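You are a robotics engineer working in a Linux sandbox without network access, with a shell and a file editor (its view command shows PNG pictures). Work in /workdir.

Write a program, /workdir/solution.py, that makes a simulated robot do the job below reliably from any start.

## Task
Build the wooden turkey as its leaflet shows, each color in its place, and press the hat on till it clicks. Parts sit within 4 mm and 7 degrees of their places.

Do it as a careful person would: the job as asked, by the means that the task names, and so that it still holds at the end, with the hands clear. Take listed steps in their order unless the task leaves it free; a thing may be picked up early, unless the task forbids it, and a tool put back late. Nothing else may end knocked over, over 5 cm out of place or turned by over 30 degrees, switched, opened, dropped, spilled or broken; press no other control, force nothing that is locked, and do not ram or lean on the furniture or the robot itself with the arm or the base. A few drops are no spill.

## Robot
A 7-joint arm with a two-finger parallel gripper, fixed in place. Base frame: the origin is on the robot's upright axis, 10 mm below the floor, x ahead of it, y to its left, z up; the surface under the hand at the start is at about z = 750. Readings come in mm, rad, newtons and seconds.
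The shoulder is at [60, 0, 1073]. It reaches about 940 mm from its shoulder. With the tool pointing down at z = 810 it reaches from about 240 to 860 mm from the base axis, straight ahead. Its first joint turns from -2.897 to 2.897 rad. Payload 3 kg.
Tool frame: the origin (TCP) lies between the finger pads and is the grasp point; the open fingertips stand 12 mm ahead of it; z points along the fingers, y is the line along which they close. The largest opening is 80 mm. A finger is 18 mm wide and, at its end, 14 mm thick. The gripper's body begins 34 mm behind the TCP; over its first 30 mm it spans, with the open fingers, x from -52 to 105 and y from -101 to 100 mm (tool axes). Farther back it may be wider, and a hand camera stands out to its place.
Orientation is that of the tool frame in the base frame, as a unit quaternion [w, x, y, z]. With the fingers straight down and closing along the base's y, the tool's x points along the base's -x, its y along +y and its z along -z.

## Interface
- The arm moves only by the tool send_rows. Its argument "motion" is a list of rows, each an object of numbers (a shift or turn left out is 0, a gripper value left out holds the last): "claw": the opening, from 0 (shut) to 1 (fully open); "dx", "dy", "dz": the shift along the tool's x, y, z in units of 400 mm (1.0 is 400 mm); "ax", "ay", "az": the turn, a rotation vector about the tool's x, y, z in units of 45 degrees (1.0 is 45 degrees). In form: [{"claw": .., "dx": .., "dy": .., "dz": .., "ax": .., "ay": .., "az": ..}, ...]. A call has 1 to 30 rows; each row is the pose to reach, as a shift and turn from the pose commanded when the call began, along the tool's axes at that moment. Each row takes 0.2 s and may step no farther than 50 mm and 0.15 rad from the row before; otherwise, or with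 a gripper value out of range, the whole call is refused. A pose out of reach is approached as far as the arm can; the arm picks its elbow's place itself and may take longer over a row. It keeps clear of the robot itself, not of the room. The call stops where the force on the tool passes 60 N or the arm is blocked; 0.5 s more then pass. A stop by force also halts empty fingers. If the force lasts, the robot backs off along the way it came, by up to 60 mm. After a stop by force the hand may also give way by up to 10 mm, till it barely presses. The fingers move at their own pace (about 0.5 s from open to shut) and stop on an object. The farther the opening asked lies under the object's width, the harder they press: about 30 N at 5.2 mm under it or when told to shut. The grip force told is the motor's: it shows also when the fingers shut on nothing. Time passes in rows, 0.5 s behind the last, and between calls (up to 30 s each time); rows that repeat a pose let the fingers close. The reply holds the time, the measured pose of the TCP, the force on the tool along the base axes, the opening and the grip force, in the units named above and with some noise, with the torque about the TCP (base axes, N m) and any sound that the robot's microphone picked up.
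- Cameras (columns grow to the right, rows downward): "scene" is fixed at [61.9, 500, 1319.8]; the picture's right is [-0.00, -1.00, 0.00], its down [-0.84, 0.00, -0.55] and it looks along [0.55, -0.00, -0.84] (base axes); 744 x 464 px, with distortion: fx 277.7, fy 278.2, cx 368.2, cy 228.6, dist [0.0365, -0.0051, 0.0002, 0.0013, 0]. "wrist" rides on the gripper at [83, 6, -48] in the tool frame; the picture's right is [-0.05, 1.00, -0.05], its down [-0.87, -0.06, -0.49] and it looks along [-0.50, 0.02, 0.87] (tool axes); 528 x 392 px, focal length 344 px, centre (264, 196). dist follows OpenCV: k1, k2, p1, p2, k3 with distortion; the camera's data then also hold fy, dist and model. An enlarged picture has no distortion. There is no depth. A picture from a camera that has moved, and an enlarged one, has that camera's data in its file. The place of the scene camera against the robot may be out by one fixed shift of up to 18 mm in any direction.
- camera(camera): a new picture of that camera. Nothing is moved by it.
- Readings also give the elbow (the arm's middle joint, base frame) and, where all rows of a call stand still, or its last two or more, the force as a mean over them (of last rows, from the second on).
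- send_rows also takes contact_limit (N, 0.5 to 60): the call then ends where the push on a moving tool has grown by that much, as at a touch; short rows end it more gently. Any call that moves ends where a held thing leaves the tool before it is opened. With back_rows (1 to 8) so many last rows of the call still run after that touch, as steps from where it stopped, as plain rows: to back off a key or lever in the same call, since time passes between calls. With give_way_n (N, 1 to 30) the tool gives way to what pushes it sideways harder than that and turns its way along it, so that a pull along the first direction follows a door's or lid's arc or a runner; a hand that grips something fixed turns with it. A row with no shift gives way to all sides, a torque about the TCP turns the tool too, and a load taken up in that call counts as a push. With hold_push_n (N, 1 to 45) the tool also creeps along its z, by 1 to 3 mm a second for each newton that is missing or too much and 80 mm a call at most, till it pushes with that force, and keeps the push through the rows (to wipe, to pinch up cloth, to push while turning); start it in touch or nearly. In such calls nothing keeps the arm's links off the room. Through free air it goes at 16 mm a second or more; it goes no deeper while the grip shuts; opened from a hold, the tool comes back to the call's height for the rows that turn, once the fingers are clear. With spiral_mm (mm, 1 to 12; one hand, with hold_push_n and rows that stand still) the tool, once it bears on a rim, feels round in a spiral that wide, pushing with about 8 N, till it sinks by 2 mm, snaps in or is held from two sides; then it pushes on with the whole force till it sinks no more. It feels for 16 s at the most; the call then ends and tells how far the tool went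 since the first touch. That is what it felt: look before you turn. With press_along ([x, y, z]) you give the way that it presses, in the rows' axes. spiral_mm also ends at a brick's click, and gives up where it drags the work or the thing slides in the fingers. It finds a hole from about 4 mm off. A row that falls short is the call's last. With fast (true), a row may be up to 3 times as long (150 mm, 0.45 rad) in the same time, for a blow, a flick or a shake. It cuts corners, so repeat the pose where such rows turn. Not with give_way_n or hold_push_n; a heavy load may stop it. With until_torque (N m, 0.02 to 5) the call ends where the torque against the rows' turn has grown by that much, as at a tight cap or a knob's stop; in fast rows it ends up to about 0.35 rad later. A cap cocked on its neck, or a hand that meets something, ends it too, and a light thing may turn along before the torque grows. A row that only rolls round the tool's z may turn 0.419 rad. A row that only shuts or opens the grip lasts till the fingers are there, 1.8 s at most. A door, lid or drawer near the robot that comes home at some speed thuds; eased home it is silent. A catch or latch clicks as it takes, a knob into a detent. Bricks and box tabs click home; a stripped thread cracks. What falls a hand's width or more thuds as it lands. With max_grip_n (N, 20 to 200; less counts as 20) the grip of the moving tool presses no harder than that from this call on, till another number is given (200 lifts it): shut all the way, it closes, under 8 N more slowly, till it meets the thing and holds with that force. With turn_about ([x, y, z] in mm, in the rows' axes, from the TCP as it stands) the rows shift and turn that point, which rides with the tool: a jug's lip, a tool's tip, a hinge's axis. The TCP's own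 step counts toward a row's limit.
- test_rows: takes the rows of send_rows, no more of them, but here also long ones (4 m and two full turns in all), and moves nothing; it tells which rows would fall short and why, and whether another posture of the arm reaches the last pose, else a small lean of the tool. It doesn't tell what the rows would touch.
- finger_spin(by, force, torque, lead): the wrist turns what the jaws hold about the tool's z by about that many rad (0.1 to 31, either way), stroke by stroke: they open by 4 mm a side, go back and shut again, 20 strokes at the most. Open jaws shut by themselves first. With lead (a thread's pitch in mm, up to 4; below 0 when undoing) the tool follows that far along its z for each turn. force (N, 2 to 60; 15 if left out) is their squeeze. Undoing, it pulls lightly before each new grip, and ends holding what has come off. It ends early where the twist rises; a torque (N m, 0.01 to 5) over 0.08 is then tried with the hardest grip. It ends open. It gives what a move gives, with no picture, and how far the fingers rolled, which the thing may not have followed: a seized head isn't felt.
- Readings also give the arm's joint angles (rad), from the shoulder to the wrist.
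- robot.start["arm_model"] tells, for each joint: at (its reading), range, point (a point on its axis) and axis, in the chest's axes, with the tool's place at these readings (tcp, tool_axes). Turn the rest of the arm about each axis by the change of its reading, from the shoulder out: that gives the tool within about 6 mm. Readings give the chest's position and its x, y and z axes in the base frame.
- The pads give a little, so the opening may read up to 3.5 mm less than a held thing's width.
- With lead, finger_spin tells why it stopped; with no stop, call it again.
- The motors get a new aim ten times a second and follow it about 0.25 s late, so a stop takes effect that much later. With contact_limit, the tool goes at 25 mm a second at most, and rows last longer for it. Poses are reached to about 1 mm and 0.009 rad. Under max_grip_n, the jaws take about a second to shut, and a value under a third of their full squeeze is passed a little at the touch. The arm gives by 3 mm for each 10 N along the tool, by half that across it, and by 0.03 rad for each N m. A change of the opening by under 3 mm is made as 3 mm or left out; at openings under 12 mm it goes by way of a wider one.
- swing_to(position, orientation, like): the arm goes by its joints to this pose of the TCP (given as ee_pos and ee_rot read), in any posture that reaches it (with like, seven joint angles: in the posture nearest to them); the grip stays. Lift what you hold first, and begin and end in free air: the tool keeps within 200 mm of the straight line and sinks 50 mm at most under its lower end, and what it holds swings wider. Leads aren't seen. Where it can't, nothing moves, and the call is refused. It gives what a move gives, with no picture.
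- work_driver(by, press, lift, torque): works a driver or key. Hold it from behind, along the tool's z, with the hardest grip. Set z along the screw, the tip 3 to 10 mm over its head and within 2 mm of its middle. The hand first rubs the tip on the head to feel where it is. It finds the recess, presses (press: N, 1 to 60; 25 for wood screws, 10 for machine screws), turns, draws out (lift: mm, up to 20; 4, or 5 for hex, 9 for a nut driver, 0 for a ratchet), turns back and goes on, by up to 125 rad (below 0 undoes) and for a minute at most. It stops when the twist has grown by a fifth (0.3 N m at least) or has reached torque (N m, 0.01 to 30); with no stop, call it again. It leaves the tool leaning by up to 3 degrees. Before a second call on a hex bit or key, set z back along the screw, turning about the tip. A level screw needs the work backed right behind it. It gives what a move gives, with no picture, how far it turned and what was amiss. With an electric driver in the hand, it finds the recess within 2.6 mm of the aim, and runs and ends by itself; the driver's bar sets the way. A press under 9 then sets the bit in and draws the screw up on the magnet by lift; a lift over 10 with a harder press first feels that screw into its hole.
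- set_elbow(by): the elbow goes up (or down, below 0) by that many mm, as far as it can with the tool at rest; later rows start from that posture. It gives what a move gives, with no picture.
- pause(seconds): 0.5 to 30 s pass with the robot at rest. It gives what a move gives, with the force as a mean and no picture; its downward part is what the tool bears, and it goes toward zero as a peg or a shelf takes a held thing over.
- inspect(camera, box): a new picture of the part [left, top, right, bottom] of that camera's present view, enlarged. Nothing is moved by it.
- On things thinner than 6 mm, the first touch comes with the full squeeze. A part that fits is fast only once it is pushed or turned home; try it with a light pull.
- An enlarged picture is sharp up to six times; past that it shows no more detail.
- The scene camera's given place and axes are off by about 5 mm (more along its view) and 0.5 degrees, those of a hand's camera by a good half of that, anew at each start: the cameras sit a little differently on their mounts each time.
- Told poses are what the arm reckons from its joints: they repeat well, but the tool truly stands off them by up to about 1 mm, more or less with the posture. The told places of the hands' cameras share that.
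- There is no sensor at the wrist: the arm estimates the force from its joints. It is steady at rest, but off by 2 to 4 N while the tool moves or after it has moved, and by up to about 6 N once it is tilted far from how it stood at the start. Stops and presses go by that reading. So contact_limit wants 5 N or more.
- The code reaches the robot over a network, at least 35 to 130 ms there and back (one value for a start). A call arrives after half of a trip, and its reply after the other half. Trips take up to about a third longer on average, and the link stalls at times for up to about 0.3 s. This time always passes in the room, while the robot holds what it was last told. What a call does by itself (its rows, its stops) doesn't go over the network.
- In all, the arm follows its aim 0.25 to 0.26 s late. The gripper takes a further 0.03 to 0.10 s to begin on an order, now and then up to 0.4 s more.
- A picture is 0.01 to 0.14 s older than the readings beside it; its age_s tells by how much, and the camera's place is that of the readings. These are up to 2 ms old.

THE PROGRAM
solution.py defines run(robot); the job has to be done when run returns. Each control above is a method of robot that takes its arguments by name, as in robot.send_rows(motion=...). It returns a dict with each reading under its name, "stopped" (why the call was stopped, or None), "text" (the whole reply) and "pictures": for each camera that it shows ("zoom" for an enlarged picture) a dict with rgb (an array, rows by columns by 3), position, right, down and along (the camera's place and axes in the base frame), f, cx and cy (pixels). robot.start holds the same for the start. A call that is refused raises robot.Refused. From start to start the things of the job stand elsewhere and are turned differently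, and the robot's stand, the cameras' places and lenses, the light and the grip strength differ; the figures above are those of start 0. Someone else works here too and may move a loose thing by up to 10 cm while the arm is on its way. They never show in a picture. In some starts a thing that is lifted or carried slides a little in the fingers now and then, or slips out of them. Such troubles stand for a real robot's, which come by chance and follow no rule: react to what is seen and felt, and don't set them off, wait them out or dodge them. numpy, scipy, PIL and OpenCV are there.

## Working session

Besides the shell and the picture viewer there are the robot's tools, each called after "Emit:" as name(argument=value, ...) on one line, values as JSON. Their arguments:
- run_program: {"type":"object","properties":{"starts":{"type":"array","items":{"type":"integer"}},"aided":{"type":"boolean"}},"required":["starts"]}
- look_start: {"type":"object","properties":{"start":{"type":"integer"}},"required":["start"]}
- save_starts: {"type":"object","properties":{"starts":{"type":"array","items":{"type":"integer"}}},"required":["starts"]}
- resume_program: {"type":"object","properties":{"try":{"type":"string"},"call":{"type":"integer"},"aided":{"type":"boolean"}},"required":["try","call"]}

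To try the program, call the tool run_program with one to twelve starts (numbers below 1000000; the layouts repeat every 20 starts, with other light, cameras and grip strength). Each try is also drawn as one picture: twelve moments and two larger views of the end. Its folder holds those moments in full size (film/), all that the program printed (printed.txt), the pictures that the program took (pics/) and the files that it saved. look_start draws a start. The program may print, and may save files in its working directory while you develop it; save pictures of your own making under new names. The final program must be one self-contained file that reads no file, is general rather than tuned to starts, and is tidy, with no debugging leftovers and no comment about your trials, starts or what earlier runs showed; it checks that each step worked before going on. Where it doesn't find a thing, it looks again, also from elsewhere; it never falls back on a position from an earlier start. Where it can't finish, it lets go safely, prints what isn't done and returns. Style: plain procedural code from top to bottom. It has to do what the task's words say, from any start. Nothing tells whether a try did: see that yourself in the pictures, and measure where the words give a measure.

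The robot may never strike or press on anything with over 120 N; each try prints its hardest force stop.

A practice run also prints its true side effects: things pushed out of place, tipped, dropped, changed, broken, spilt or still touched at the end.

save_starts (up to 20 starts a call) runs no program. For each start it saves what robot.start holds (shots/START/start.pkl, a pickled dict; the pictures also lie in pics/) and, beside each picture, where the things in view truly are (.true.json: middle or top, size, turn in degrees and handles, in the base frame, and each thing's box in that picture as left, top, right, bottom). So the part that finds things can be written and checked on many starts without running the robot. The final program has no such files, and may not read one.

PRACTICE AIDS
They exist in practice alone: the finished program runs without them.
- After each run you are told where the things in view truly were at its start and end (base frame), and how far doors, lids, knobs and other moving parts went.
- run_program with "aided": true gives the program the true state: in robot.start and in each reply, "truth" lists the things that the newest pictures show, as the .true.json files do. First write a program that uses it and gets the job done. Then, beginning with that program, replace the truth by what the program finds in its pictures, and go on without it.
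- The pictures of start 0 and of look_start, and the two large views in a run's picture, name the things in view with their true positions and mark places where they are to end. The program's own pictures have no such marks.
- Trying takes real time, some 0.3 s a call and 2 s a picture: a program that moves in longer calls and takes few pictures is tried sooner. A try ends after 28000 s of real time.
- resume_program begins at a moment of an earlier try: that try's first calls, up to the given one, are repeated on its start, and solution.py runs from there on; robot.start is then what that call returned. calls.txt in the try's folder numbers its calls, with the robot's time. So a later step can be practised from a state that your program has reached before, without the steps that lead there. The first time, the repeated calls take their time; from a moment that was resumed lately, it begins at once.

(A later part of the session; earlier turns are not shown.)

```bash
cd /workdir && ls . dev dev/src runs && cat dev/build.sh && cat dev/src/1_model.py
```

```text
.:
dev
pics
runs
shots
solution.py
start0
view

dev:
base.py
build.sh
cal11.pkl
cal9.pkl
cal_20.pkl
cal_21.pkl
cal_22.pkl
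cal_23.pkl
cal_24.pkl
cal_25.pkl
cal_26.pkl
cal_27.pkl
cal_28.pkl
cal_29.pkl
collect.py
colors.py
common.py
fit2.py
fit3.py
fitbody.py
leafrect.py
lib.py
mont.py
src
t_cal.py
unwrap.py

dev/src:
1_model.py
2_fit.py

runs:
002_start1
003_start0
004_start11
005_start11
006_start9
007_start9
008_start31
009_start31
010_start20
010_start21
010_start22
010_start23
010_start24
010_start25
010_start26
010_start27
010_start28
010_start29
011_start24
011_start29
#!/bin/bash
# build.sh [extra dev file appended]
cd /workdir
cat dev/src/*.py > dev/lib.py
cat dev/lib.py $1 > solution.py
"""Builds the wooden turkey as its leaflet shows.

The kit's parts are known by shape and colour. They are found by fitting their outlines to pictures
of the hand camera, and each grasp is chosen against a model of the hand and of what stands around.
Lengths are in mm and angles in degrees, but for the joints (rad). Poses are 4 x 4 matrices.
"""
import itertools

import cv2
import numpy as np
from scipy.spatial import ConvexHull
from scipy.spatial.transform import Rotation

W = {}  # all that is known about the robot and the table, filled in as the job goes on


# ---------------------------------------------------------------- geometry

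def shift(x, y=None, z=None):
    pose = np.eye(4)
    pose[:3, 3] = x if y is None else (x, y, z)
    return pose


def turn(x=0.0, y=0.0, z=0.0):
    pose = np.eye(4)
    pose[:3, :3] = cv2.Rodrigues(np.radians([x, y, z]))[0]
    return pose


def inverse(pose):
    return np.linalg.inv(pose)


def apply(pose, points):
    return np.asarray(points, float) @ pose[:3, :3].T + pose[:3, 3]


def unit(vectors):
    return vectors / np.maximum(np.linalg.norm(vectors, axis=-1, keepdims=True), 1e-9)


def rotation_vector(pose):
    return Rotation.from_matrix(pose[:3, :3]).as_rotvec()


def heading(vector):
    return np.degrees(np.arctan2(vector[1], vector[0]))


def angle_between(a, b):
    return np.degrees(np.arccos(np.clip(unit(a) @ unit(b), -1, 1)))


def lean(pose):
    return np.degrees(np.arccos(np.clip(pose[2, 2], -1, 1)))


def distance(a, b):
    return np.linalg.norm(a[:3, 3] - b[:3, 3])


# ---------------------------------------------------------------- the kit, at its nominal size

# A tone is log(red / green), log(green / blue) and log brightness, less those of the racks.
TONES = {
    "rack": (0.0, 0.0, 0.0), "white": (0.03, 0.06, 0.42), "black": (0.03, 0.02, -0.95),
    "cream": (0.08, 0.15, 0.16), "pale": (0.21, 0.29, 0.0), "walnut": (0.31, 0.29, -0.45),
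    "dark": (0.30, 0.26, -0.75), "brown": (0.37, 0.36, -0.39), "orange": (0.60, 0.66, -0.28),
    "red": (0.75, 0.13, -0.63), "green": (-0.12, 0.34, -0.44), "yellow": (0.25, 0.91, -0.15),
}
RACK_TOP, HOLDER_TOP, PLATE_TOP, TAB = 8.0, 24.0, 18.0, 22.0
DRUM_RADIUS, DRUM_AXIS = 68.0, 34.0
ROWS = {"large": (52.0, (-48, -24, 0, 24, 48)), "small": (24.9, (-36, -12, 12, 36)),
        "wing": (-8.1, (-58, 58)), "head": (-8.1, (0,))}
PEGS = ((-86.0, -46.0), (86.0, -46.0))
HAT_SEAT = 89.0
BALL, BALL_RADIUS = 72.0, 18.0
BLADES = {  # (half width, height) up the outline
    "large": ((7, 22), (13, 40), (17.8, 60), (21.6, 80), (23, 95), (21, 107.5), (16, 117), (8, 125), (0, 128)),
    "small": ((7, 22), (12.5, 38), (15.5, 51.6), (17, 65.8), (16, 74), (12, 81.6), (6, 86.6), (0, 88.5)),
    "wing": ((7, 22), (12.5, 33), (16.5, 45), (18, 54), (16.5, 60), (11, 65), (0, 68.5)),
}
RACKS = {  # half size and the holders' places
    "large rack": ((125, 150), ()),
    "small rack": ((125, 150), ()),
}
SHEET = turn(x=-30)  # the leaflet's page leans back
TOP_VIEW, TOP_VIEW_SCALE = np.array([105.2, 46.0]), 0.482  # its picture "from above"
KIT = {"large": ("red", "red", "orange", "orange", "yellow"), "small": ("green", "green", "cream", "cream"),
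       "wing": ("dark", "dark"), "head": ("brown",), "hat": ("black",), "pumpkin": ("orange", "white")}


def box(xs, ys, zs):
    return np.array(list(itertools.product(xs, ys, zs)), float)


def lathe(profile, sides=28):
    a = np.linspace(0, 2 * np.pi, sides, endpoint=False)
    return np.vstack([np.c_[r * np.cos(a), r * np.sin(a), np.full(sides, z)] for r, z in profile])


def ball(centre, radius, sides=28):
    a = np.linspace(0, np.pi, sides // 2 + 1)
    return lathe(zip(radius * np.sin(a), radius * np.cos(a)), sides) + centre


def plate_outline():
    a = np.radians(np.linspace(0, 90, 7))
    corner = np.c_[92 + 28 * np.cos(a), 47 + 28 * np.sin(a)]
    return np.vstack([corner, corner[::-1] * (-1, 1), -corner, corner[::-1] * (1, -1)])


def slot_frame(y, angle):
    """Where the end of a tab sits in the body when it is home."""
    return shift(0, y, DRUM_AXIS) @ turn(y=angle) @ shift(0, 0, DRUM_RADIUS - TAB)


def solids(kind):
    """The convex pieces of a thing, as (tone, corners); "own" is the colour of the single part."""
    tab = ("pale", np.vstack([box((-7, 7), (-3, 3), (1.3, TAB)), box((-5.7, 5.7), (-1.7, 1.7), (0,))]))
    if kind in BLADES:
        return [("own", np.vstack([box((-w, w), (-3, 3), (z,)) for w, z in BLADES[kind]])), tab]
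    if kind == "head":
        return [("own", ball((0, 0, BALL), BALL_RADIUS)), ("own", lathe(((11.5, TAB), (9.5, 58)))), tab,
                ("pale", lathe(((3, 89), (3, 98), (2, 99)), 12)),
                ("yellow", apply(shift(0, -16, 70) @ turn(x=90), lathe(((5, 0), (0.5, 11.5)), 12))),
                ("red", ball((0, -14.5, 58), 4.5, 12)),
                ("white", ball((-7, -14.5, 77), 4.2, 12)), ("white", ball((7, -14.5, 77), 4.2, 12))]
    if kind == "hat":
        return [("own", lathe(((20, 0), (20, 3)))), ("own", lathe(((12.3, 8), (10.5, 26)))),
                ("yellow", lathe(((13, 3), (12.7, 8))))]
    if kind == "pumpkin":
        return [("own", lathe(((13, 0), (17.5, 4.5), (19.6, 10), (19.6, 16), (17.5, 21.5), (13.5, 26)))),
                ("dark", lathe(((4, 26), (3, 36)), 12))]
    if kind == "body":
        a = np.radians(np.arange(-90, 91, 6))
        arc = zip(DRUM_RADIUS * np.sin(a), DRUM_AXIS + DRUM_RADIUS * np.cos(a))
        return [("walnut", np.vstack([box((x,), (-21.9, 64.2), (z, PLATE_TOP)) for x, z in arc])),
                (None, np.vstack([box((x,), (y,), (0, PLATE_TOP)) for x, y in plate_outline()]))]
    if kind == "peg":
        return [("pale", lathe(((3.5, 0), (3.5, 10), (2.5, 11)), 16))]
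    if kind == "holder":
        return [(None, box((-15, 15), (-13, 13), (0, HOLDER_TOP - RACK_TOP)))]
    if kind == "leaflet":
        return [(None, apply(SHEET, box((-220, 220), (0, 3), (2, 316))))]
    x, y = RACKS[kind][0]
    return [("rack", box((-x, x), (-y, y), (0, RACK_TOP)))]


def patch_marks(corners, pose, spacing):
    """Marks round a dark patch, whose corners run anticlockwise in the xy plane of a pose."""
    found = []
    corners = np.c_[corners, np.zeros(len(corners))]
    for a, b in zip(corners, np.roll(corners, -1, 0)):
        count = max(1, round(np.linalg.norm(b - a) / spacing))
        inward = pose[:3, :3] @ np.cross((0, 0, 1), unit(b - a))
        found += [(*apply(pose, a + (b - a) * (i + 0.5) / count), *inward, *pose[:3, 2], -9, 9)
                  for i in range(count)]
    return found


def marks(kind):
    """Points on a thing's surface where light meets dark. Each has its place, the way to the dark
    side, the surface's normal, and the range of slopes, toward the dark side, that it is seen from."""
    found = []
    if kind == "holder":
        found += patch_marks(((7.4, 3.4), (-7.4, 3.4), (-7.4, -3.4), (7.4, -3.4)),
                             shift(0, 0, HOLDER_TOP - RACK_TOP), 1.5)
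    if kind == "leaflet":
        first_step = ((-185, 220), (-138.3, 212.7), (-127.7, 226.7), (-129, 236.7), (-136.7, 248.3),
                      (-148.3, 255), (-160, 255), (-171.7, 248.3), (-184, 232.7))
        drum = np.array(((68, 64.2), (-68, 64.2), (-68, -21.9), (68, -21.9)))
        for patch in (first_step, TOP_VIEW + TOP_VIEW_SCALE * plate_outline(), TOP_VIEW + TOP_VIEW_SCALE * drum):
            found += patch_marks(patch, shift(0, 0, 2) @ SHEET @ turn(x=90), 6)
    if kind == "body":
        across = np.array([0.0, 1.0, 0.0])
        for y, angles in (ROWS["large"], ROWS["small"], (ROWS["head"][0], (-58, 0, 58))):
            ends = (-86, *angles, 86)
            for a, b in zip(ends, ends[1:]):
                for angle, side in itertools.product(np.linspace(a + 9.5, b - 9.5, (b - a) // 7), (-1, 1)):
                    frame = slot_frame(y, angle)
                    found.append((*apply(frame, (0, 3.35 * side, TAB)), *across * side, *frame[:3, 2], -9, 9))
            for angle, side, off in itertools.product(angles, (-1, 1), (-1.4, 0, 1.4)):
                frame = slot_frame(y, angle)
                ways = (*frame[:3, 0] * -side, *frame[:3, 2])
                found.append((*apply(frame, (8.65 * side, off, TAB - 0.5)), *ways, -9, -0.9))
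                found.append((*apply(frame, (7.33 * side, off * 0.6, TAB - 2.8)), *ways, -0.45, 9))
    return np.array(found, float).reshape(-1, 11)


def skin(corners, spacing):
    """Points all over the hull of some corners."""
    points = [corners]
    for a, b, c in corners[ConvexHull(corners).simplices]:
        n = int(max(np.linalg.norm(a - b), np.linalg.norm(b - c), np.linalg.norm(c - a)) / spacing * 1.5) + 1
        i, j = np.triu_indices(n + 1)
        points.append(a + np.outer(j, b - a) / n + np.outer(i, c - b) / n)
    points = np.vstack(points)
    return points[np.unique(np.round(points / spacing), axis=0, return_index=True)[1]]


def shape(kind):
    """A kind of thing at the size that the kit has here."""
    if kind not in W["shapes"]:
        pieces = []
        for tone, corners in solids(kind):
            hull = ConvexHull(corners * W["scale"])
            faces = np.unique(np.round(hull.equations, 4), axis=0)
            pieces.append((tone, hull.points[hull.vertices], faces[::len(faces) // 130 + 1]))
        spots = marks(kind)
        spots[:, :3] *= W["scale"]
        corners = np.vstack([piece[1] for piece in pieces])
        middle = (corners.min(0) + corners.max(0)) / 2
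        radius = np.linalg.norm(corners - middle, axis=1).max()
        cloud = np.vstack([skin(piece[1], max(4.0, radius / 20)) for piece in pieces])
        W["shapes"][kind] = {"pieces": pieces, "marks": spots, "corners": corners, "middle": middle,
                             "radius": radius, "cloud": cloud}
    return W["shapes"][kind]


def sized(pose):
    """A nominal pose within a thing, at the kit's size."""
    return shift(pose[:3, 3] * (W["scale"] - 1)) @ pose


def new_thing(kind, pose=None, colour=None):
    return {"kind": kind, "pose": pose, "colour": colour}


def middle_of(thing):
    return apply(thing["pose"], shape(thing["kind"])["middle"])
```

```bash
cd /workdir && cat dev/src/2_fit.py && cat dev/common.py dev/base.py dev/collect.py dev/t_cal.py
```

```text
# ---------------------------------------------------------------- fitting things to pictures

FINGER = np.vstack([box((-9.5, 9.5), (-0.3, 15), (12.5,)), box((-11, 11), (-0.3, 27), (-40, -24))])
FINGER_FACES = np.unique(np.round(ConvexHull(FINGER).equations, 4), axis=0)


def picture_from(raw, tool, opening):
    told = shift(raw["position"])
    told[:3, :3] = Rotation.from_matrix(np.array([raw["right"], raw["down"], raw["along"]]).T).as_matrix()
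    return {"rgb": np.asarray(raw["rgb"]).astype(np.uint8), "told": told, "f": raw["f"],
            "centre": np.array([raw["cx"] - 0.5, raw["cy"] - 0.5]), "maps": {},
            "fingers": [tool @ turn(z=side) @ shift(0, opening / 2, 0) for side in (0, 180)]}


def eye(picture):
    return picture["told"] @ W["mount"]


def project(picture, points, camera=None):
    camera = eye(picture) if camera is None else camera
    local = (points - camera[:3, 3]) @ camera[:3, :3]
    return local[..., :2] / np.maximum(local[..., 2:], 5.0) * picture["f"] + picture["centre"]


def on_plane(picture, pixels, z):
    camera = eye(picture)
    flat = (pixels - picture["centre"]) / picture["f"]
    rays = flat @ camera[:3, :2].T + camera[:3, 2]
    return camera[:3, 3] + rays * (z - camera[2, 3]) / np.minimum(rays[..., 2:], -1e-3)


def pixels_per_mm(picture, point):
    return picture["f"] / np.linalg.norm(point - eye(picture)[:3, 3])


def in_frame(picture, pixels, margin=3):
    size = np.array(picture["rgb"].shape[1::-1])
    return np.all((pixels >= margin) & (pixels <= size - 1 - margin), axis=-1)


def sample(image, pixels):
    grid = pixels.reshape(len(pixels), -1, 2).astype(np.float32)
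    values = cv2.remap(image, grid, None, cv2.INTER_LINEAR, borderMode=cv2.BORDER_REPLICATE)
    return values.reshape(pixels.shape[:-1] + image.shape[2:])


def tone_of(rgb):
    logs = np.log(np.asarray(rgb, np.float32) + 8)
    return np.stack([logs[..., 0] - logs[..., 1], logs[..., 1] - logs[..., 2], logs.mean(-1)], -1)


def likeness(tones, name):
    """How well measured tones agree with a named one, from 0 to 1. Shade is allowed for."""
    wanted = np.array(W["table tone"] if name == "table" else TONES[name])
    strength = np.hypot(*wanted[:2])
    along = unit(wanted[:2] + 1e-6)
    off = tones - (W["neutral"] + wanted).astype(np.float32)
    error = ((off[..., 0] * along[0] + off[..., 1] * along[1]) / (0.04 + 0.26 * strength)) ** 2
    error += ((off[..., 0] * along[1] - off[..., 1] * along[0]) / (0.035 + 0.11 * strength)) ** 2
    error += (off[..., 2] / (0.35 if name in ("white", "black") else 0.55)) ** 2
    return np.exp(-error / 2).astype(np.float32)


def tone_map(picture, name):
    """A picture's likeness to a tone; for "mark", its brightness."""
    if name not in picture["maps"]:
        tones = tone_of(cv2.GaussianBlur(picture["rgb"].astype(np.float32), (0, 0), 0.9))
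        picture["maps"][name] = tones[..., 2] / 0.4 if name == "mark" else likeness(tones, name)
    return picture["maps"][name]


def blockers(picture, things):
    """The convex pieces that may hide something in a picture: (tone, faces, pose, middle, radius)."""
    found = [(None, FINGER_FACES, pose, apply(pose, (0, 12, -14)), 34) for pose in picture["fingers"]]
    for thing in things:
        model = shape(thing["kind"])
        found += [(thing["colour"] if tone == "own" else None, faces, thing["pose"], middle_of(thing),
                   model["radius"]) for tone, _, faces in model["pieces"]]
    return found


def crosses(faces, pose, start, ends, beyond):
    """Which sight lines meet a convex piece: before their ends, or anywhere where beyond is set."""
    origin = (start - pose[:3, 3]) @ pose[:3, :3]
    rate = ((ends - start) @ pose[:3, :3]) @ faces[:, :3].T
    where = -(faces[:, :3] @ origin + faces[:, 3] + 0.2) / np.where(np.abs(rate) < 1e-9, 1e-9, rate)
    enters = np.where(rate < 0, where, 0).max(1, initial=0)
    leaves = np.where(rate >= 0, where, np.inf).min(1, initial=np.inf)
    return (enters < leaves) & ((enters < 1) | beyond)


def hidden(picture, points, pieces, tones):
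    start = eye(picture)[:3, 3]
    rays = unit(points - start)
    result = np.zeros(len(points), bool)
    for tone, faces, pose, middle, radius in pieces:
        to_middle = middle - start
        near = np.flatnonzero(to_middle @ to_middle - (rays @ to_middle) ** 2 < radius ** 2)
        if len(near):
            result[near] |= crosses(faces, pose, start, points[near], tones[near] == tone)
    return result


def outline(thing, picture, count, others):
    """Points on the edges of a thing that a picture should show, their outward normals in the
    picture, and the tones on their inner sides."""
    model, pose, start = shape(thing["kind"]), thing["pose"], eye(picture)[:3, 3]
    spacing = max(2.0, 5 * model["radius"] * pixels_per_mm(picture, middle_of(thing)) / count)
    names = [thing["colour"] if piece[0] == "own" else piece[0] for piece in model["pieces"]]
    spots = model["marks"]
    place, dark, normal = apply(pose, spots[:, :3]), spots[:, 3:6] @ pose[:3, :3].T, spots[:, 6:9] @ pose[:3, :3].T
    view = unit(start - place)
    facing, slope = (view * normal).sum(1), (view * dark).sum(1)
    seen = (facing > 0.35) & (slope > spots[:, 9] * facing) & (slope < spots[:, 10] * facing)
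    along = unit(project(picture, place + np.cross(normal, dark)) - project(picture, place))
    points, normals, owners = [place[seen]], [(along[:, ::-1] * (-1, 1))[seen]], [np.full(seen.sum(), -1)]
    for index, (tone, corners, _) in enumerate(model["pieces"]):
        if tone is None:
            continue
        corners = apply(pose, corners)
        pixels = project(picture, corners)
        ring = cv2.convexHull(pixels.astype(np.float32), returnPoints=False)[:, 0]
        after = np.roll(ring, -1)
        sides = pixels[after] - pixels[ring]
        lengths = np.linalg.norm(sides, axis=1)
        ends = np.cumsum(lengths)
        at = np.arange(spacing / 2, ends[-1], spacing)[:4 * count]
        side = np.searchsorted(ends, at)
        share = ((ends[side] - at) / lengths[side])[:, None]
        points.append(corners[ring[side]] * share + corners[after[side]] * (1 - share))
        normals.append(unit(sides[side])[:, ::-1] * (1, -1))
        owners.append(np.full(len(at), index))
    points, normals, owners = np.vstack(points), np.vstack(normals), np.concatenate(owners)
    tones = np.array([str(name) for name in names] + ["mark"])[owners]
    keep = in_frame(picture, project(picture, points)) & ~hidden(picture, points, others, tones)
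    for index, (_, _, faces) in enumerate(model["pieces"]):
        rest = np.flatnonzero(keep & (owners != index) & (owners >= 0))
        keep[rest] = ~crosses(faces, pose, start, points[rest], tones[rest] == names[index])
    return points[keep], normals[keep], tones[keep]


def search(thing, pictures, poses, reach=0.0, step=2.5, probe=2.0, others=()):
    """Tries poses, each shifted level over a grid. Returns (score, pose) for each, the best first."""
    line = np.arange(-round(reach / step), round(reach / step) + 1) * step
    shifts = box(line, line, (0,))
    screens = [blockers(picture, others) for picture in pictures]
    results = []
    for pose in poses:
        total, count = np.zeros(len(shifts)), 0
        for picture, screen in zip(pictures, screens):
            points, normals, tones = outline(dict(thing, pose=pose), picture, 60, screen)
            count += len(points)
            for tone in set(tones):
                chosen = tones == tone
                pixels = project(picture, points[chosen] + shifts[:, None])
                reach_out = normals[chosen] * max(1.5, probe * pixels_per_mm(picture, pose[:3, 3]))
                image = tone_map(picture, tone)
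                total += np.clip(sample(image, pixels - reach_out) - sample(image, pixels + reach_out), -1, 1).sum(1)
        results.append((total.max() / (count + 10), shift(shifts[total.argmax()]) @ pose))
    return sorted(results, key=lambda result: -result[0])


def find_edges(picture, points, normals, tones, reach):
    """Looks across each outline point for the likeliest edge. Returns its pixel and a weight."""
    pixels = project(picture, points)
    half = int(np.clip(reach * pixels_per_mm(picture, points.mean(0)), 2.5, 40) * 2)
    offsets = np.arange(-half - 6, half + 7) / 2
    grid = pixels[:, None] + normals[:, None] * offsets[:, None]
    along = normals[:, None, ::-1] * (1, -1)
    image = cv2.GaussianBlur(picture["rgb"].astype(np.float32), (0, 0), 0.7)
    strip = sum(sample(image, grid + along * k) for k in (-1.5, 0, 1.5)) / 3

    def part(by):
        return strip[:, 6 + by:len(offsets) - 6 + by]

    change = (part(-2) + part(-1) - part(1) - part(2)) / np.sqrt(part(0).mean(2, keepdims=True) + 20)
    grey = change.mean(2)
    strength = np.sqrt(grey ** 2 + 4 * change.var(2))
    inner, outer = tone_of((part(-3) + part(-5)) / 2), tone_of((part(3) + part(5)) / 2)
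    belief = np.zeros_like(grey)
    for tone in set(tones):
        rows = tones == tone
        if tone == "mark":
            strength[rows] = np.maximum(grey[rows], 0)
            belief[rows] = np.clip((inner[rows] - outer[rows])[..., 2] / 0.3, 0, 2) ** 0.5
        else:
            belief[rows] = (0.1 + likeness(inner[rows], tone) ** 0.5) * (1.2 - likeness(outer[rows], tone))
    peak = (strength[:, 1:-1] >= strength[:, :-2]) & (strength[:, 1:-1] > strength[:, 2:])
    merit = (np.sqrt(strength) * belief * np.exp(-2 * (offsets[6:-6] / half) ** 2))[:, 1:-1] * peak
    rows, best = np.arange(len(points)), merit.argmax(1) + 1
    before, top, after = (strength[rows, best + k] for k in (-1, 0, 1))
    fine = np.clip((before - after) / np.minimum(2 * (before - 2 * top + after), -1e-6), -0.5, 0.5)
    weight = np.clip(top / 1.5 - 0.4, 0, 1) * np.clip(belief[rows, best] / 0.4, 0, 1) * (merit.max(1) > 0)
    return pixels + normals * (offsets[best + 6] + fine / 2)[:, None], weight


def match(thing, pictures, reach, others):
    """For each picture: outline points, their normals, the edges found and their weights."""
    matches = []
    for picture in pictures:
        points, normals, tones = outline(thing, picture, 160, blockers(picture, others))
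        if len(points) > 3:
            matches.append((picture, points, normals, *find_edges(picture, points, normals, tones, reach)))
    return matches


def misfit(matches, motion, mount):
    """How far the edges lie from the moved outline, in units of what a picture can tell."""
    errors = []
    for picture, points, normals, edges, _ in matches:
        pixels = project(picture, apply(motion, points), picture["told"] @ mount)
        errors.append(((pixels - edges) * normals).sum(1) / (0.45 + 0.2 * pixels_per_mm(picture, points[0])))
    return np.concatenate(errors)


def solve(errors_of, values, spread, weights, width):
    """Robust least squares for values that are expected to lie within spread of zero."""
    errors = errors_of(values)
    slopes = np.stack([(errors_of(values + 0.01 * e) - errors) / 0.01 for e in np.eye(len(values))], 1)
    prior, step = 1 / np.square(spread, dtype=float), np.zeros(len(values))
    for limit in width * np.array([3, 2, 1.5, 1, 1, 1]):
        trust = weights / (1 + ((errors + slopes @ step) / limit) ** 2) ** 2 / 4
        step = -np.linalg.solve((slopes.T * trust) @ slopes + np.diag(prior),
                                (slopes.T * trust) @ errors + prior * values)
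    return values + step


def nudge(values):
    return shift(values[:3]) @ turn(*values[3:6])


def refine(thing, pictures, spread, others=(), frame=None, reaches=(4, 3, 2, 1.2)):
    """Fits a thing's pose to its edges. spread tells how far it may shift along and turn about the
    axes of frame. Returns the pose and the share of the outline that the pictures bear out."""
    frame = shift(middle_of(thing)) if frame is None else frame
    within = inverse(frame) @ thing["pose"]
    values, share = np.zeros(6), 0.0
    for reach in reaches:
        pose = frame @ nudge(values) @ within
        matches = match(dict(thing, pose=pose), pictures, reach, others)
        if not matches:
            return thing["pose"], 0.0
        weights, back = np.concatenate([m[4] for m in matches]), within @ inverse(pose)

        def errors_of(v):
            return misfit(matches, frame @ nudge(v) @ back, W["mount"])

        values = solve(errors_of, values, spread, weights, 1 + reach)
        share = weights[np.abs(errors_of(values)) < 2].sum() / (len(weights) + 5)
    return frame @ nudge(values) @ within, share


def calibrate(body, pictures):
    """Finds, from views of the body, its pose, the kit's size and how the camera sits on the hand."""
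    values, first, mount, scale = np.zeros(11), body["pose"], W["mount"], W["scale"]

    def placed(v):
        return first @ shift(v[6:9]) @ turn(z=v[9])

    def growth(v):
        return np.diag([1 + v[10] / 100] * 3 + [1])

    share = 0.0
    for reach in (3, 3, 2, 1.5, 1):
        matches = []
        for picture in pictures:
            own = body["pose"]
            if reach > 2:
                own = search(body, [picture], [own @ turn(z=a) for a in (-3, 0, 3)], 14, 1.4, 1.2)[0][1]
                own = refine(dict(body, pose=own), [picture], (9, 9, 9, 1, 1, 3), reaches=(3, 2, 2))[0]
            matches += [(picture, apply(body["pose"] @ inverse(own), points), *rest)
                        for _, points, *rest in match(dict(body, pose=own), [picture], min(reach, 2), ())]
        if not matches:
            return 0.0
        weights, back = np.concatenate([m[4] for m in matches]), inverse(body["pose"] @ growth(values))

        def errors_of(v):
            return misfit(matches, placed(v) @ growth(v) @ back, mount @ nudge(v))

        values = solve(errors_of, values, (3, 3, 3, 0.4, 0.4, 0.4, 20, 20, 20, 5, 4), weights, 15 if reach > 2 else 3)
        share = weights[np.abs(errors_of(values)) < 2.5].sum() / len(weights)
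        body["pose"] = placed(values)
        W.update(mount=mount @ nudge(values), scale=scale * growth(values)[0, 0], shapes={})
    return share


import sys,pickle,time; sys.path.insert(0,'/workdir/dev')
import lib
from lib import *
from mont import mont
np.set_printoptions(precision=2,suppress=True,linewidth=180)
def reset():
    W.clear();W.update(shapes={},scale=.96,mount=np.eye(4),neutral=np.array([-.06,-.03,4.65]))
def rough_neutral(pics):
    t=np.vstack([tone_of(cv2.resize(p['rgb'][:290],None,fx=.2,fy=.2,interpolation=cv2.INTER_AREA)).reshape(-1,3) for p in pics])
    s=t[:,0]+t[:,1];lo,hi=np.percentile(s,(2,12));W['neutral']=np.median(t[(s>lo)&(s<hi)],0)
def draw(p,things,k=1,crop=None,others=()):
    im=cv2.resize(p['rgb'],None,fx=k,fy=k,interpolation=cv2.INTER_CUBIC);im=np.clip(im*(120/im.mean()),0,255).astype(np.uint8)
    for t in things:
        if t['pose'] is None: continue
        X,n,tn=outline(t,p,120,blockers(p,others))
        for q in project(p,X): cv2.circle(im,tuple(np.int32(((q+.5)*k-.5)*16)),14,(0,255,0),-1,shift=4)
    if crop:
        c=project(p,middle_of(things[0]))*k;im=cv2.getRectSubPix(im,(crop,crop),(float(c[0]),float(c[1])))
    return im
def true_pose(t): return shift(t['centre'][0],t['centre'][1],t['foot_top_z'][0])@turn(z=t['yaw'])
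import numpy as np, time, pickle
from scipy.spatial.transform import Rotation as Rot
def pose_of(r):
    q=r['ee_rot']; T=np.eye(4); T[:3,:3]=Rot.from_quat([q[1],q[2],q[3],q[0]]).as_matrix(); T[:3,3]=r['ee_pos']; return T
def mk(R,p):
    T=np.eye(4);T[:3,:3]=R;T[:3,3]=p;return T
def rv(v): return Rot.from_rotvec(np.array(v,float)).as_matrix()
def Rz(d): return rv([0,0,np.radians(d)])
def Ry(d): return rv([0,np.radians(d),0])
def Rx(d): return rv([np.radians(d),0,0])
DOWN=np.diag([-1.,1,-1])
S={}
def rows_to(A,B,claw=None,step=45,astep=0.14):
    D=np.linalg.inv(A)@B
    w=Rot.from_matrix(D[:3,:3]).as_rotvec()
    n=max(1,int(np.ceil(max(np.linalg.norm(D[:3,3])/step,np.linalg.norm(w)/astep))))
    out=[]
    for i in range(1,n+1):
        d=D[:3,3]*i/n/400; a=w*i/n/(np.pi/4)
        row=dict(dx=d[0],dy=d[1],dz=d[2],ax=a[0],ay=a[1],az=a[2])
        if claw is not None: row['claw']=claw
        out.append({k:float(v) for k,v in row.items()})
    return out
def go(robot,T,claw=None,step=45,**kw):
    if 'cmd' not in S: S['cmd']=pose_of(robot.start)
    t=time.time()
    r=robot.send_rows(motion=rows_to(S['cmd'],T,claw,step),**kw)
    S['cmd']=T.copy(); M=pose_of(r)
    E=np.linalg.inv(T)@M
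    if r['stopped'] or np.linalg.norm(M[:3,3]-T[:3,3])>3: print('go',np.round(M[:3,3]-T[:3,3],2),np.round(np.degrees(Rot.from_matrix(E[:3,:3]).as_rotvec()),2),r['stopped'],list(r['pictures']),r['wrist_force'],r['gripper_width'],'t',r['time'],round(time.time()-t,2))
    if r['stopped'] or np.linalg.norm(M[:3,3]-T[:3,3])>3 or Rot.from_matrix(E[:3,:3]).magnitude()>.03:
        S['cmd']=M; print(r['text'][:300].split('time:')[0])
    S['r']=r
    return r
def view(target,yaw,dist,pitch=0):
    R=Rz(yaw)@DOWN@Ry(pitch)
    c=np.array([83,6,-48.]);a=np.array([-.5,.02,.87]);a/=np.linalg.norm(a)
    return mk(R,np.array(target)-R@(c+a*dist))
def proj(p,X):
    d=np.array(X,float)-p['position']
    z=d@p['along']
    return np.stack([p['f']*(d@p['right'])/z+p['cx'],p.get('fy',p['f'])*(d@p['down'])/z+p['cy']],-1)
def zoom(robot,p,X,k,cam='wrist'):
    u=proj(p,X);h,w=p['rgb'].shape[:2]
    a=w/2/k;b=h/2/k
    x=np.clip(u[0],a,w-a);y=np.clip(u[1],b,h-b)
    return robot.inspect(camera=cam,box=[int(x-a),int(y-b),int(x+a),int(y+b)])['pictures']['zoom']
def setcam(robot):
    T=pose_of(robot.start);p=robot.start['pictures']['wrist']
    S['c']=T[:3,:3].T@(p['position']-T[:3,3]);S['a']=T[:3,:3].T@p['along']
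def view(target,yaw,dist,slant=30):
    c=S['c'];a=S['a']
    R=Rz(yaw)@DOWN@Ry(np.degrees(np.arctan2(-a[0],a[2]))-slant)
    return mk(R,np.array(target)-R@(c+a*dist))
def czoom(robot,k):
    a=264/k;b=196/k
    return robot.inspect(camera='wrist',box=[int(264-a),int(196-b),int(264+a),int(196+b)])['pictures']['zoom']
def swing(robot,T,like):
    q=Rot.from_matrix(T[:3,:3]).as_quat();t=time.time()
    try: r=robot.swing_to(position=[float(x) for x in T[:3,3]],orientation=[float(q[3]),float(q[0]),float(q[1]),float(q[2])],like=[float(x) for x in like])
    except robot.Refused as e:
        print('REFUSED',e);return S['r']
    M=pose_of(r);E=np.linalg.inv(T)@M;S['cmd']=T.copy();S['r']=r
    print('sw',np.round(M[:3,3]-T[:3,3],2),np.round(np.degrees(Rot.from_matrix(E[:3,:3]).as_rotvec()),2),r['stopped'],r['joint angles'],'t',r['time'],round(time.time()-t,2))
    return r
def like(T):
    az=np.arctan2(T[1,3],T[0,3]);y=np.arctan2(-T[1,0],-T[0,0])
    return [az,0,0,2.3,0,.9,(az-y+3.9)%(2*np.pi)-3.9]
import numpy as np, time, pickle
from scipy.spatial.transform import Rotation as Rot
def pose_of(r):
    q=r['ee_rot']; T=np.eye(4); T[:3,:3]=Rot.from_quat([q[1],q[2],q[3],q[0]]).as_matrix(); T[:3,3]=r['ee_pos']; return T
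def mk(R,p):
    T=np.eye(4);T[:3,:3]=R;T[:3,3]=p;return T
def rv(v): return Rot.from_rotvec(np.array(v,float)).as_matrix()
def Rz(d): return rv([0,0,np.radians(d)])
def Ry(d): return rv([0,np.radians(d),0])
def Rx(d): return rv([np.radians(d),0,0])
DOWN=np.diag([-1.,1,-1])
S={}
def rows_to(A,B,claw=None,step=45,astep=0.14):
    D=np.linalg.inv(A)@B
    w=Rot.from_matrix(D[:3,:3]).as_rotvec()
    n=max(1,int(np.ceil(max(np.linalg.norm(D[:3,3])/step,np.linalg.norm(w)/astep))))
    out=[]
    for i in range(1,n+1):
        d=D[:3,3]*i/n/400; a=w*i/n/(np.pi/4)
        row=dict(dx=d[0],dy=d[1],dz=d[2],ax=a[0],ay=a[1],az=a[2])
        if claw is not None: row['claw']=claw
        out.append({k:float(v) for k,v in row.items()})
    return out
def go(robot,T,claw=None,step=45,**kw):
    if 'cmd' not in S: S['cmd']=pose_of(robot.start)
    t=time.time()
    r=robot.send_rows(motion=rows_to(S['cmd'],T,claw,step),**kw)
    S['cmd']=T.copy(); M=pose_of(r)
    E=np.linalg.inv(T)@M
    if r['stopped'] or np.linalg.norm(M[:3,3]-T[:3,3])>3: print('go',np.round(M[:3,3]-T[:3,3],2),np.round(np.degrees(Rot.from_matrix(E[:3,:3]).as_rotvec()),2),r['stopped'],list(r['pictures']),r['wrist_force'],r['gripper_width'],'t',r['time'],round(time.time()-t,2))
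    if r['stopped'] or np.linalg.norm(M[:3,3]-T[:3,3])>3 or Rot.from_matrix(E[:3,:3]).magnitude()>.03:
        S['cmd']=M; print(r['text'][:300].split('time:')[0])
    S['r']=r
    return r
def view(target,yaw,dist,pitch=0):
    R=Rz(yaw)@DOWN@Ry(pitch)
    c=np.array([83,6,-48.]);a=np.array([-.5,.02,.87]);a/=np.linalg.norm(a)
    return mk(R,np.array(target)-R@(c+a*dist))
def proj(p,X):
    d=np.array(X,float)-p['position']
    z=d@p['along']
    return np.stack([p['f']*(d@p['right'])/z+p['cx'],p.get('fy',p['f'])*(d@p['down'])/z+p['cy']],-1)
def zoom(robot,p,X,k,cam='wrist'):
    u=proj(p,X);h,w=p['rgb'].shape[:2]
    a=w/2/k;b=h/2/k
    x=np.clip(u[0],a,w-a);y=np.clip(u[1],b,h-b)
    return robot.inspect(camera=cam,box=[int(x-a),int(y-b),int(x+a),int(y+b)])['pictures']['zoom']
def setcam(robot):
    T=pose_of(robot.start);p=robot.start['pictures']['wrist']
    S['c']=T[:3,:3].T@(p['position']-T[:3,3]);S['a']=T[:3,:3].T@p['along']
def view(target,yaw,dist,slant=30):
    c=S['c'];a=S['a']
    R=Rz(yaw)@DOWN@Ry(np.degrees(np.arctan2(-a[0],a[2]))-slant)
    return mk(R,np.array(target)-R@(c+a*dist))
def czoom(robot,k):
    a=264/k;b=196/k
    return robot.inspect(camera='wrist',box=[int(264-a),int(196-b),int(264+a),int(196+b)])['pictures']['zoom']
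def swing(robot,T,like):
    q=Rot.from_matrix(T[:3,:3]).as_quat();t=time.time()
    try: r=robot.swing_to(position=[float(x) for x in T[:3,3]],orientation=[float(q[3]),float(q[0]),float(q[1]),float(q[2])],like=[float(x) for x in like])
    except robot.Refused as e:
        print('REFUSED',e);return S['r']
    M=pose_of(r);E=np.linalg.inv(T)@M;S['cmd']=T.copy();S['r']=r
    print('sw',np.round(M[:3,3]-T[:3,3],2),np.round(np.degrees(Rot.from_matrix(E[:3,:3]).as_rotvec()),2),r['stopped'],r['joint angles'],'t',r['time'],round(time.time()-t,2))
    return r
def like(T):
    az=np.arctan2(T[1,3],T[0,3]);y=np.arctan2(-T[1,0],-T[0,0])
    return [az,0,0,2.3,0,.9,(az-y+3.9)%(2*np.pi)-3.9]
def run(robot):
    import builtins,io,contextlib
    setcam(robot);S['r']=robot.start
    tr=list(robot.start['truth']);out=[]
    b=[t for t in tr if t['name']=='turkey body'][0];c=np.array(b['centre'])+[0,0,30];az=np.degrees(np.arctan2(c[1],c[0]))
    def shot(tag,T,X=None,k=2):
        with contextlib.redirect_stdout(io.StringIO()): r=swing(robot,T,like(T))
        if np.linalg.norm(pose_of(r)[:3,3]-T[:3,3])>3 or r['stopped']: print('miss',tag,r['stopped'])
        q=robot.inspect(camera='wrist',box=[0,0,528,392]);p=q['pictures']['zoom']
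        for t in q.get('truth',[]):
            if t['name'] not in [x['name'] for x in tr]: tr.append(t)
        out.append((tag,pose_of(r),p,r['joint angles']))
        if X is not None:
            out.append((tag+'z',pose_of(r),zoom(robot,p,X,k),r['joint angles']))
    T=pose_of(robot.start);T[2,3]=1100;go(robot,T)
    for a in range(-45,46,15): shot('s',view(Rz(az+a)@[590,0,745],az+a,465,35))
    for a in range(42,-43,-14): shot('s',view(Rz(az+a)@[680,0,745],az+a,400,10))
    for yaw,sl,d,off in ((-90,35,280,(0,0)),(0,45,300,(0,70)),(0,45,300,(0,-70)),(0,5,340,(0,0)),(0,5,210,(0,0)),(90,35,260,(0,0)),(170,30,260,(0,0))):
        shot('c',view(c+Rz(az)@np.r_[off,0],az+yaw,d,sl),c,d/130)
    L=[t for t in tr if 'leaflet' in t['name']]
    if L:
        X=np.array(L[0]['centre']);shot('l',view(X,L[0]['yaw']+90,450,60),X,2)
    pickle.dump((tr,out,robot.start),open('survey.pkl','wb'))
from common import *
for s in range(20,30):
    tr,o,_=pickle.load(open(f'runs/010_start{s}/survey.pkl','rb'));reset()
    P=[picture_from(x[2],x[1],80) for x in o];rough_neutral(P[:14])
    body=new_thing('body',shift(4,-3,6)@true_pose(tr[0])@turn(z=2));t=time.time()
    q=calibrate(body,[p for p,x in zip(P,o) if x[0]=='cz'])
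    print(s,round(q,2),body['pose'][:3,3]-true_pose(tr[0])[:3,3],round(heading(body['pose'][:,0])-tr[0]['yaw'],2),round(W['scale']*240-tr[0]['size'][0],2),W['mount'][:3,3],np.degrees(rotation_vector(W['mount'])),W['neutral'],round(time.time()-t,1))
    pickle.dump((body,dict(W,shapes={})),open(f'dev/cal_{s}.pkl','wb'))
```

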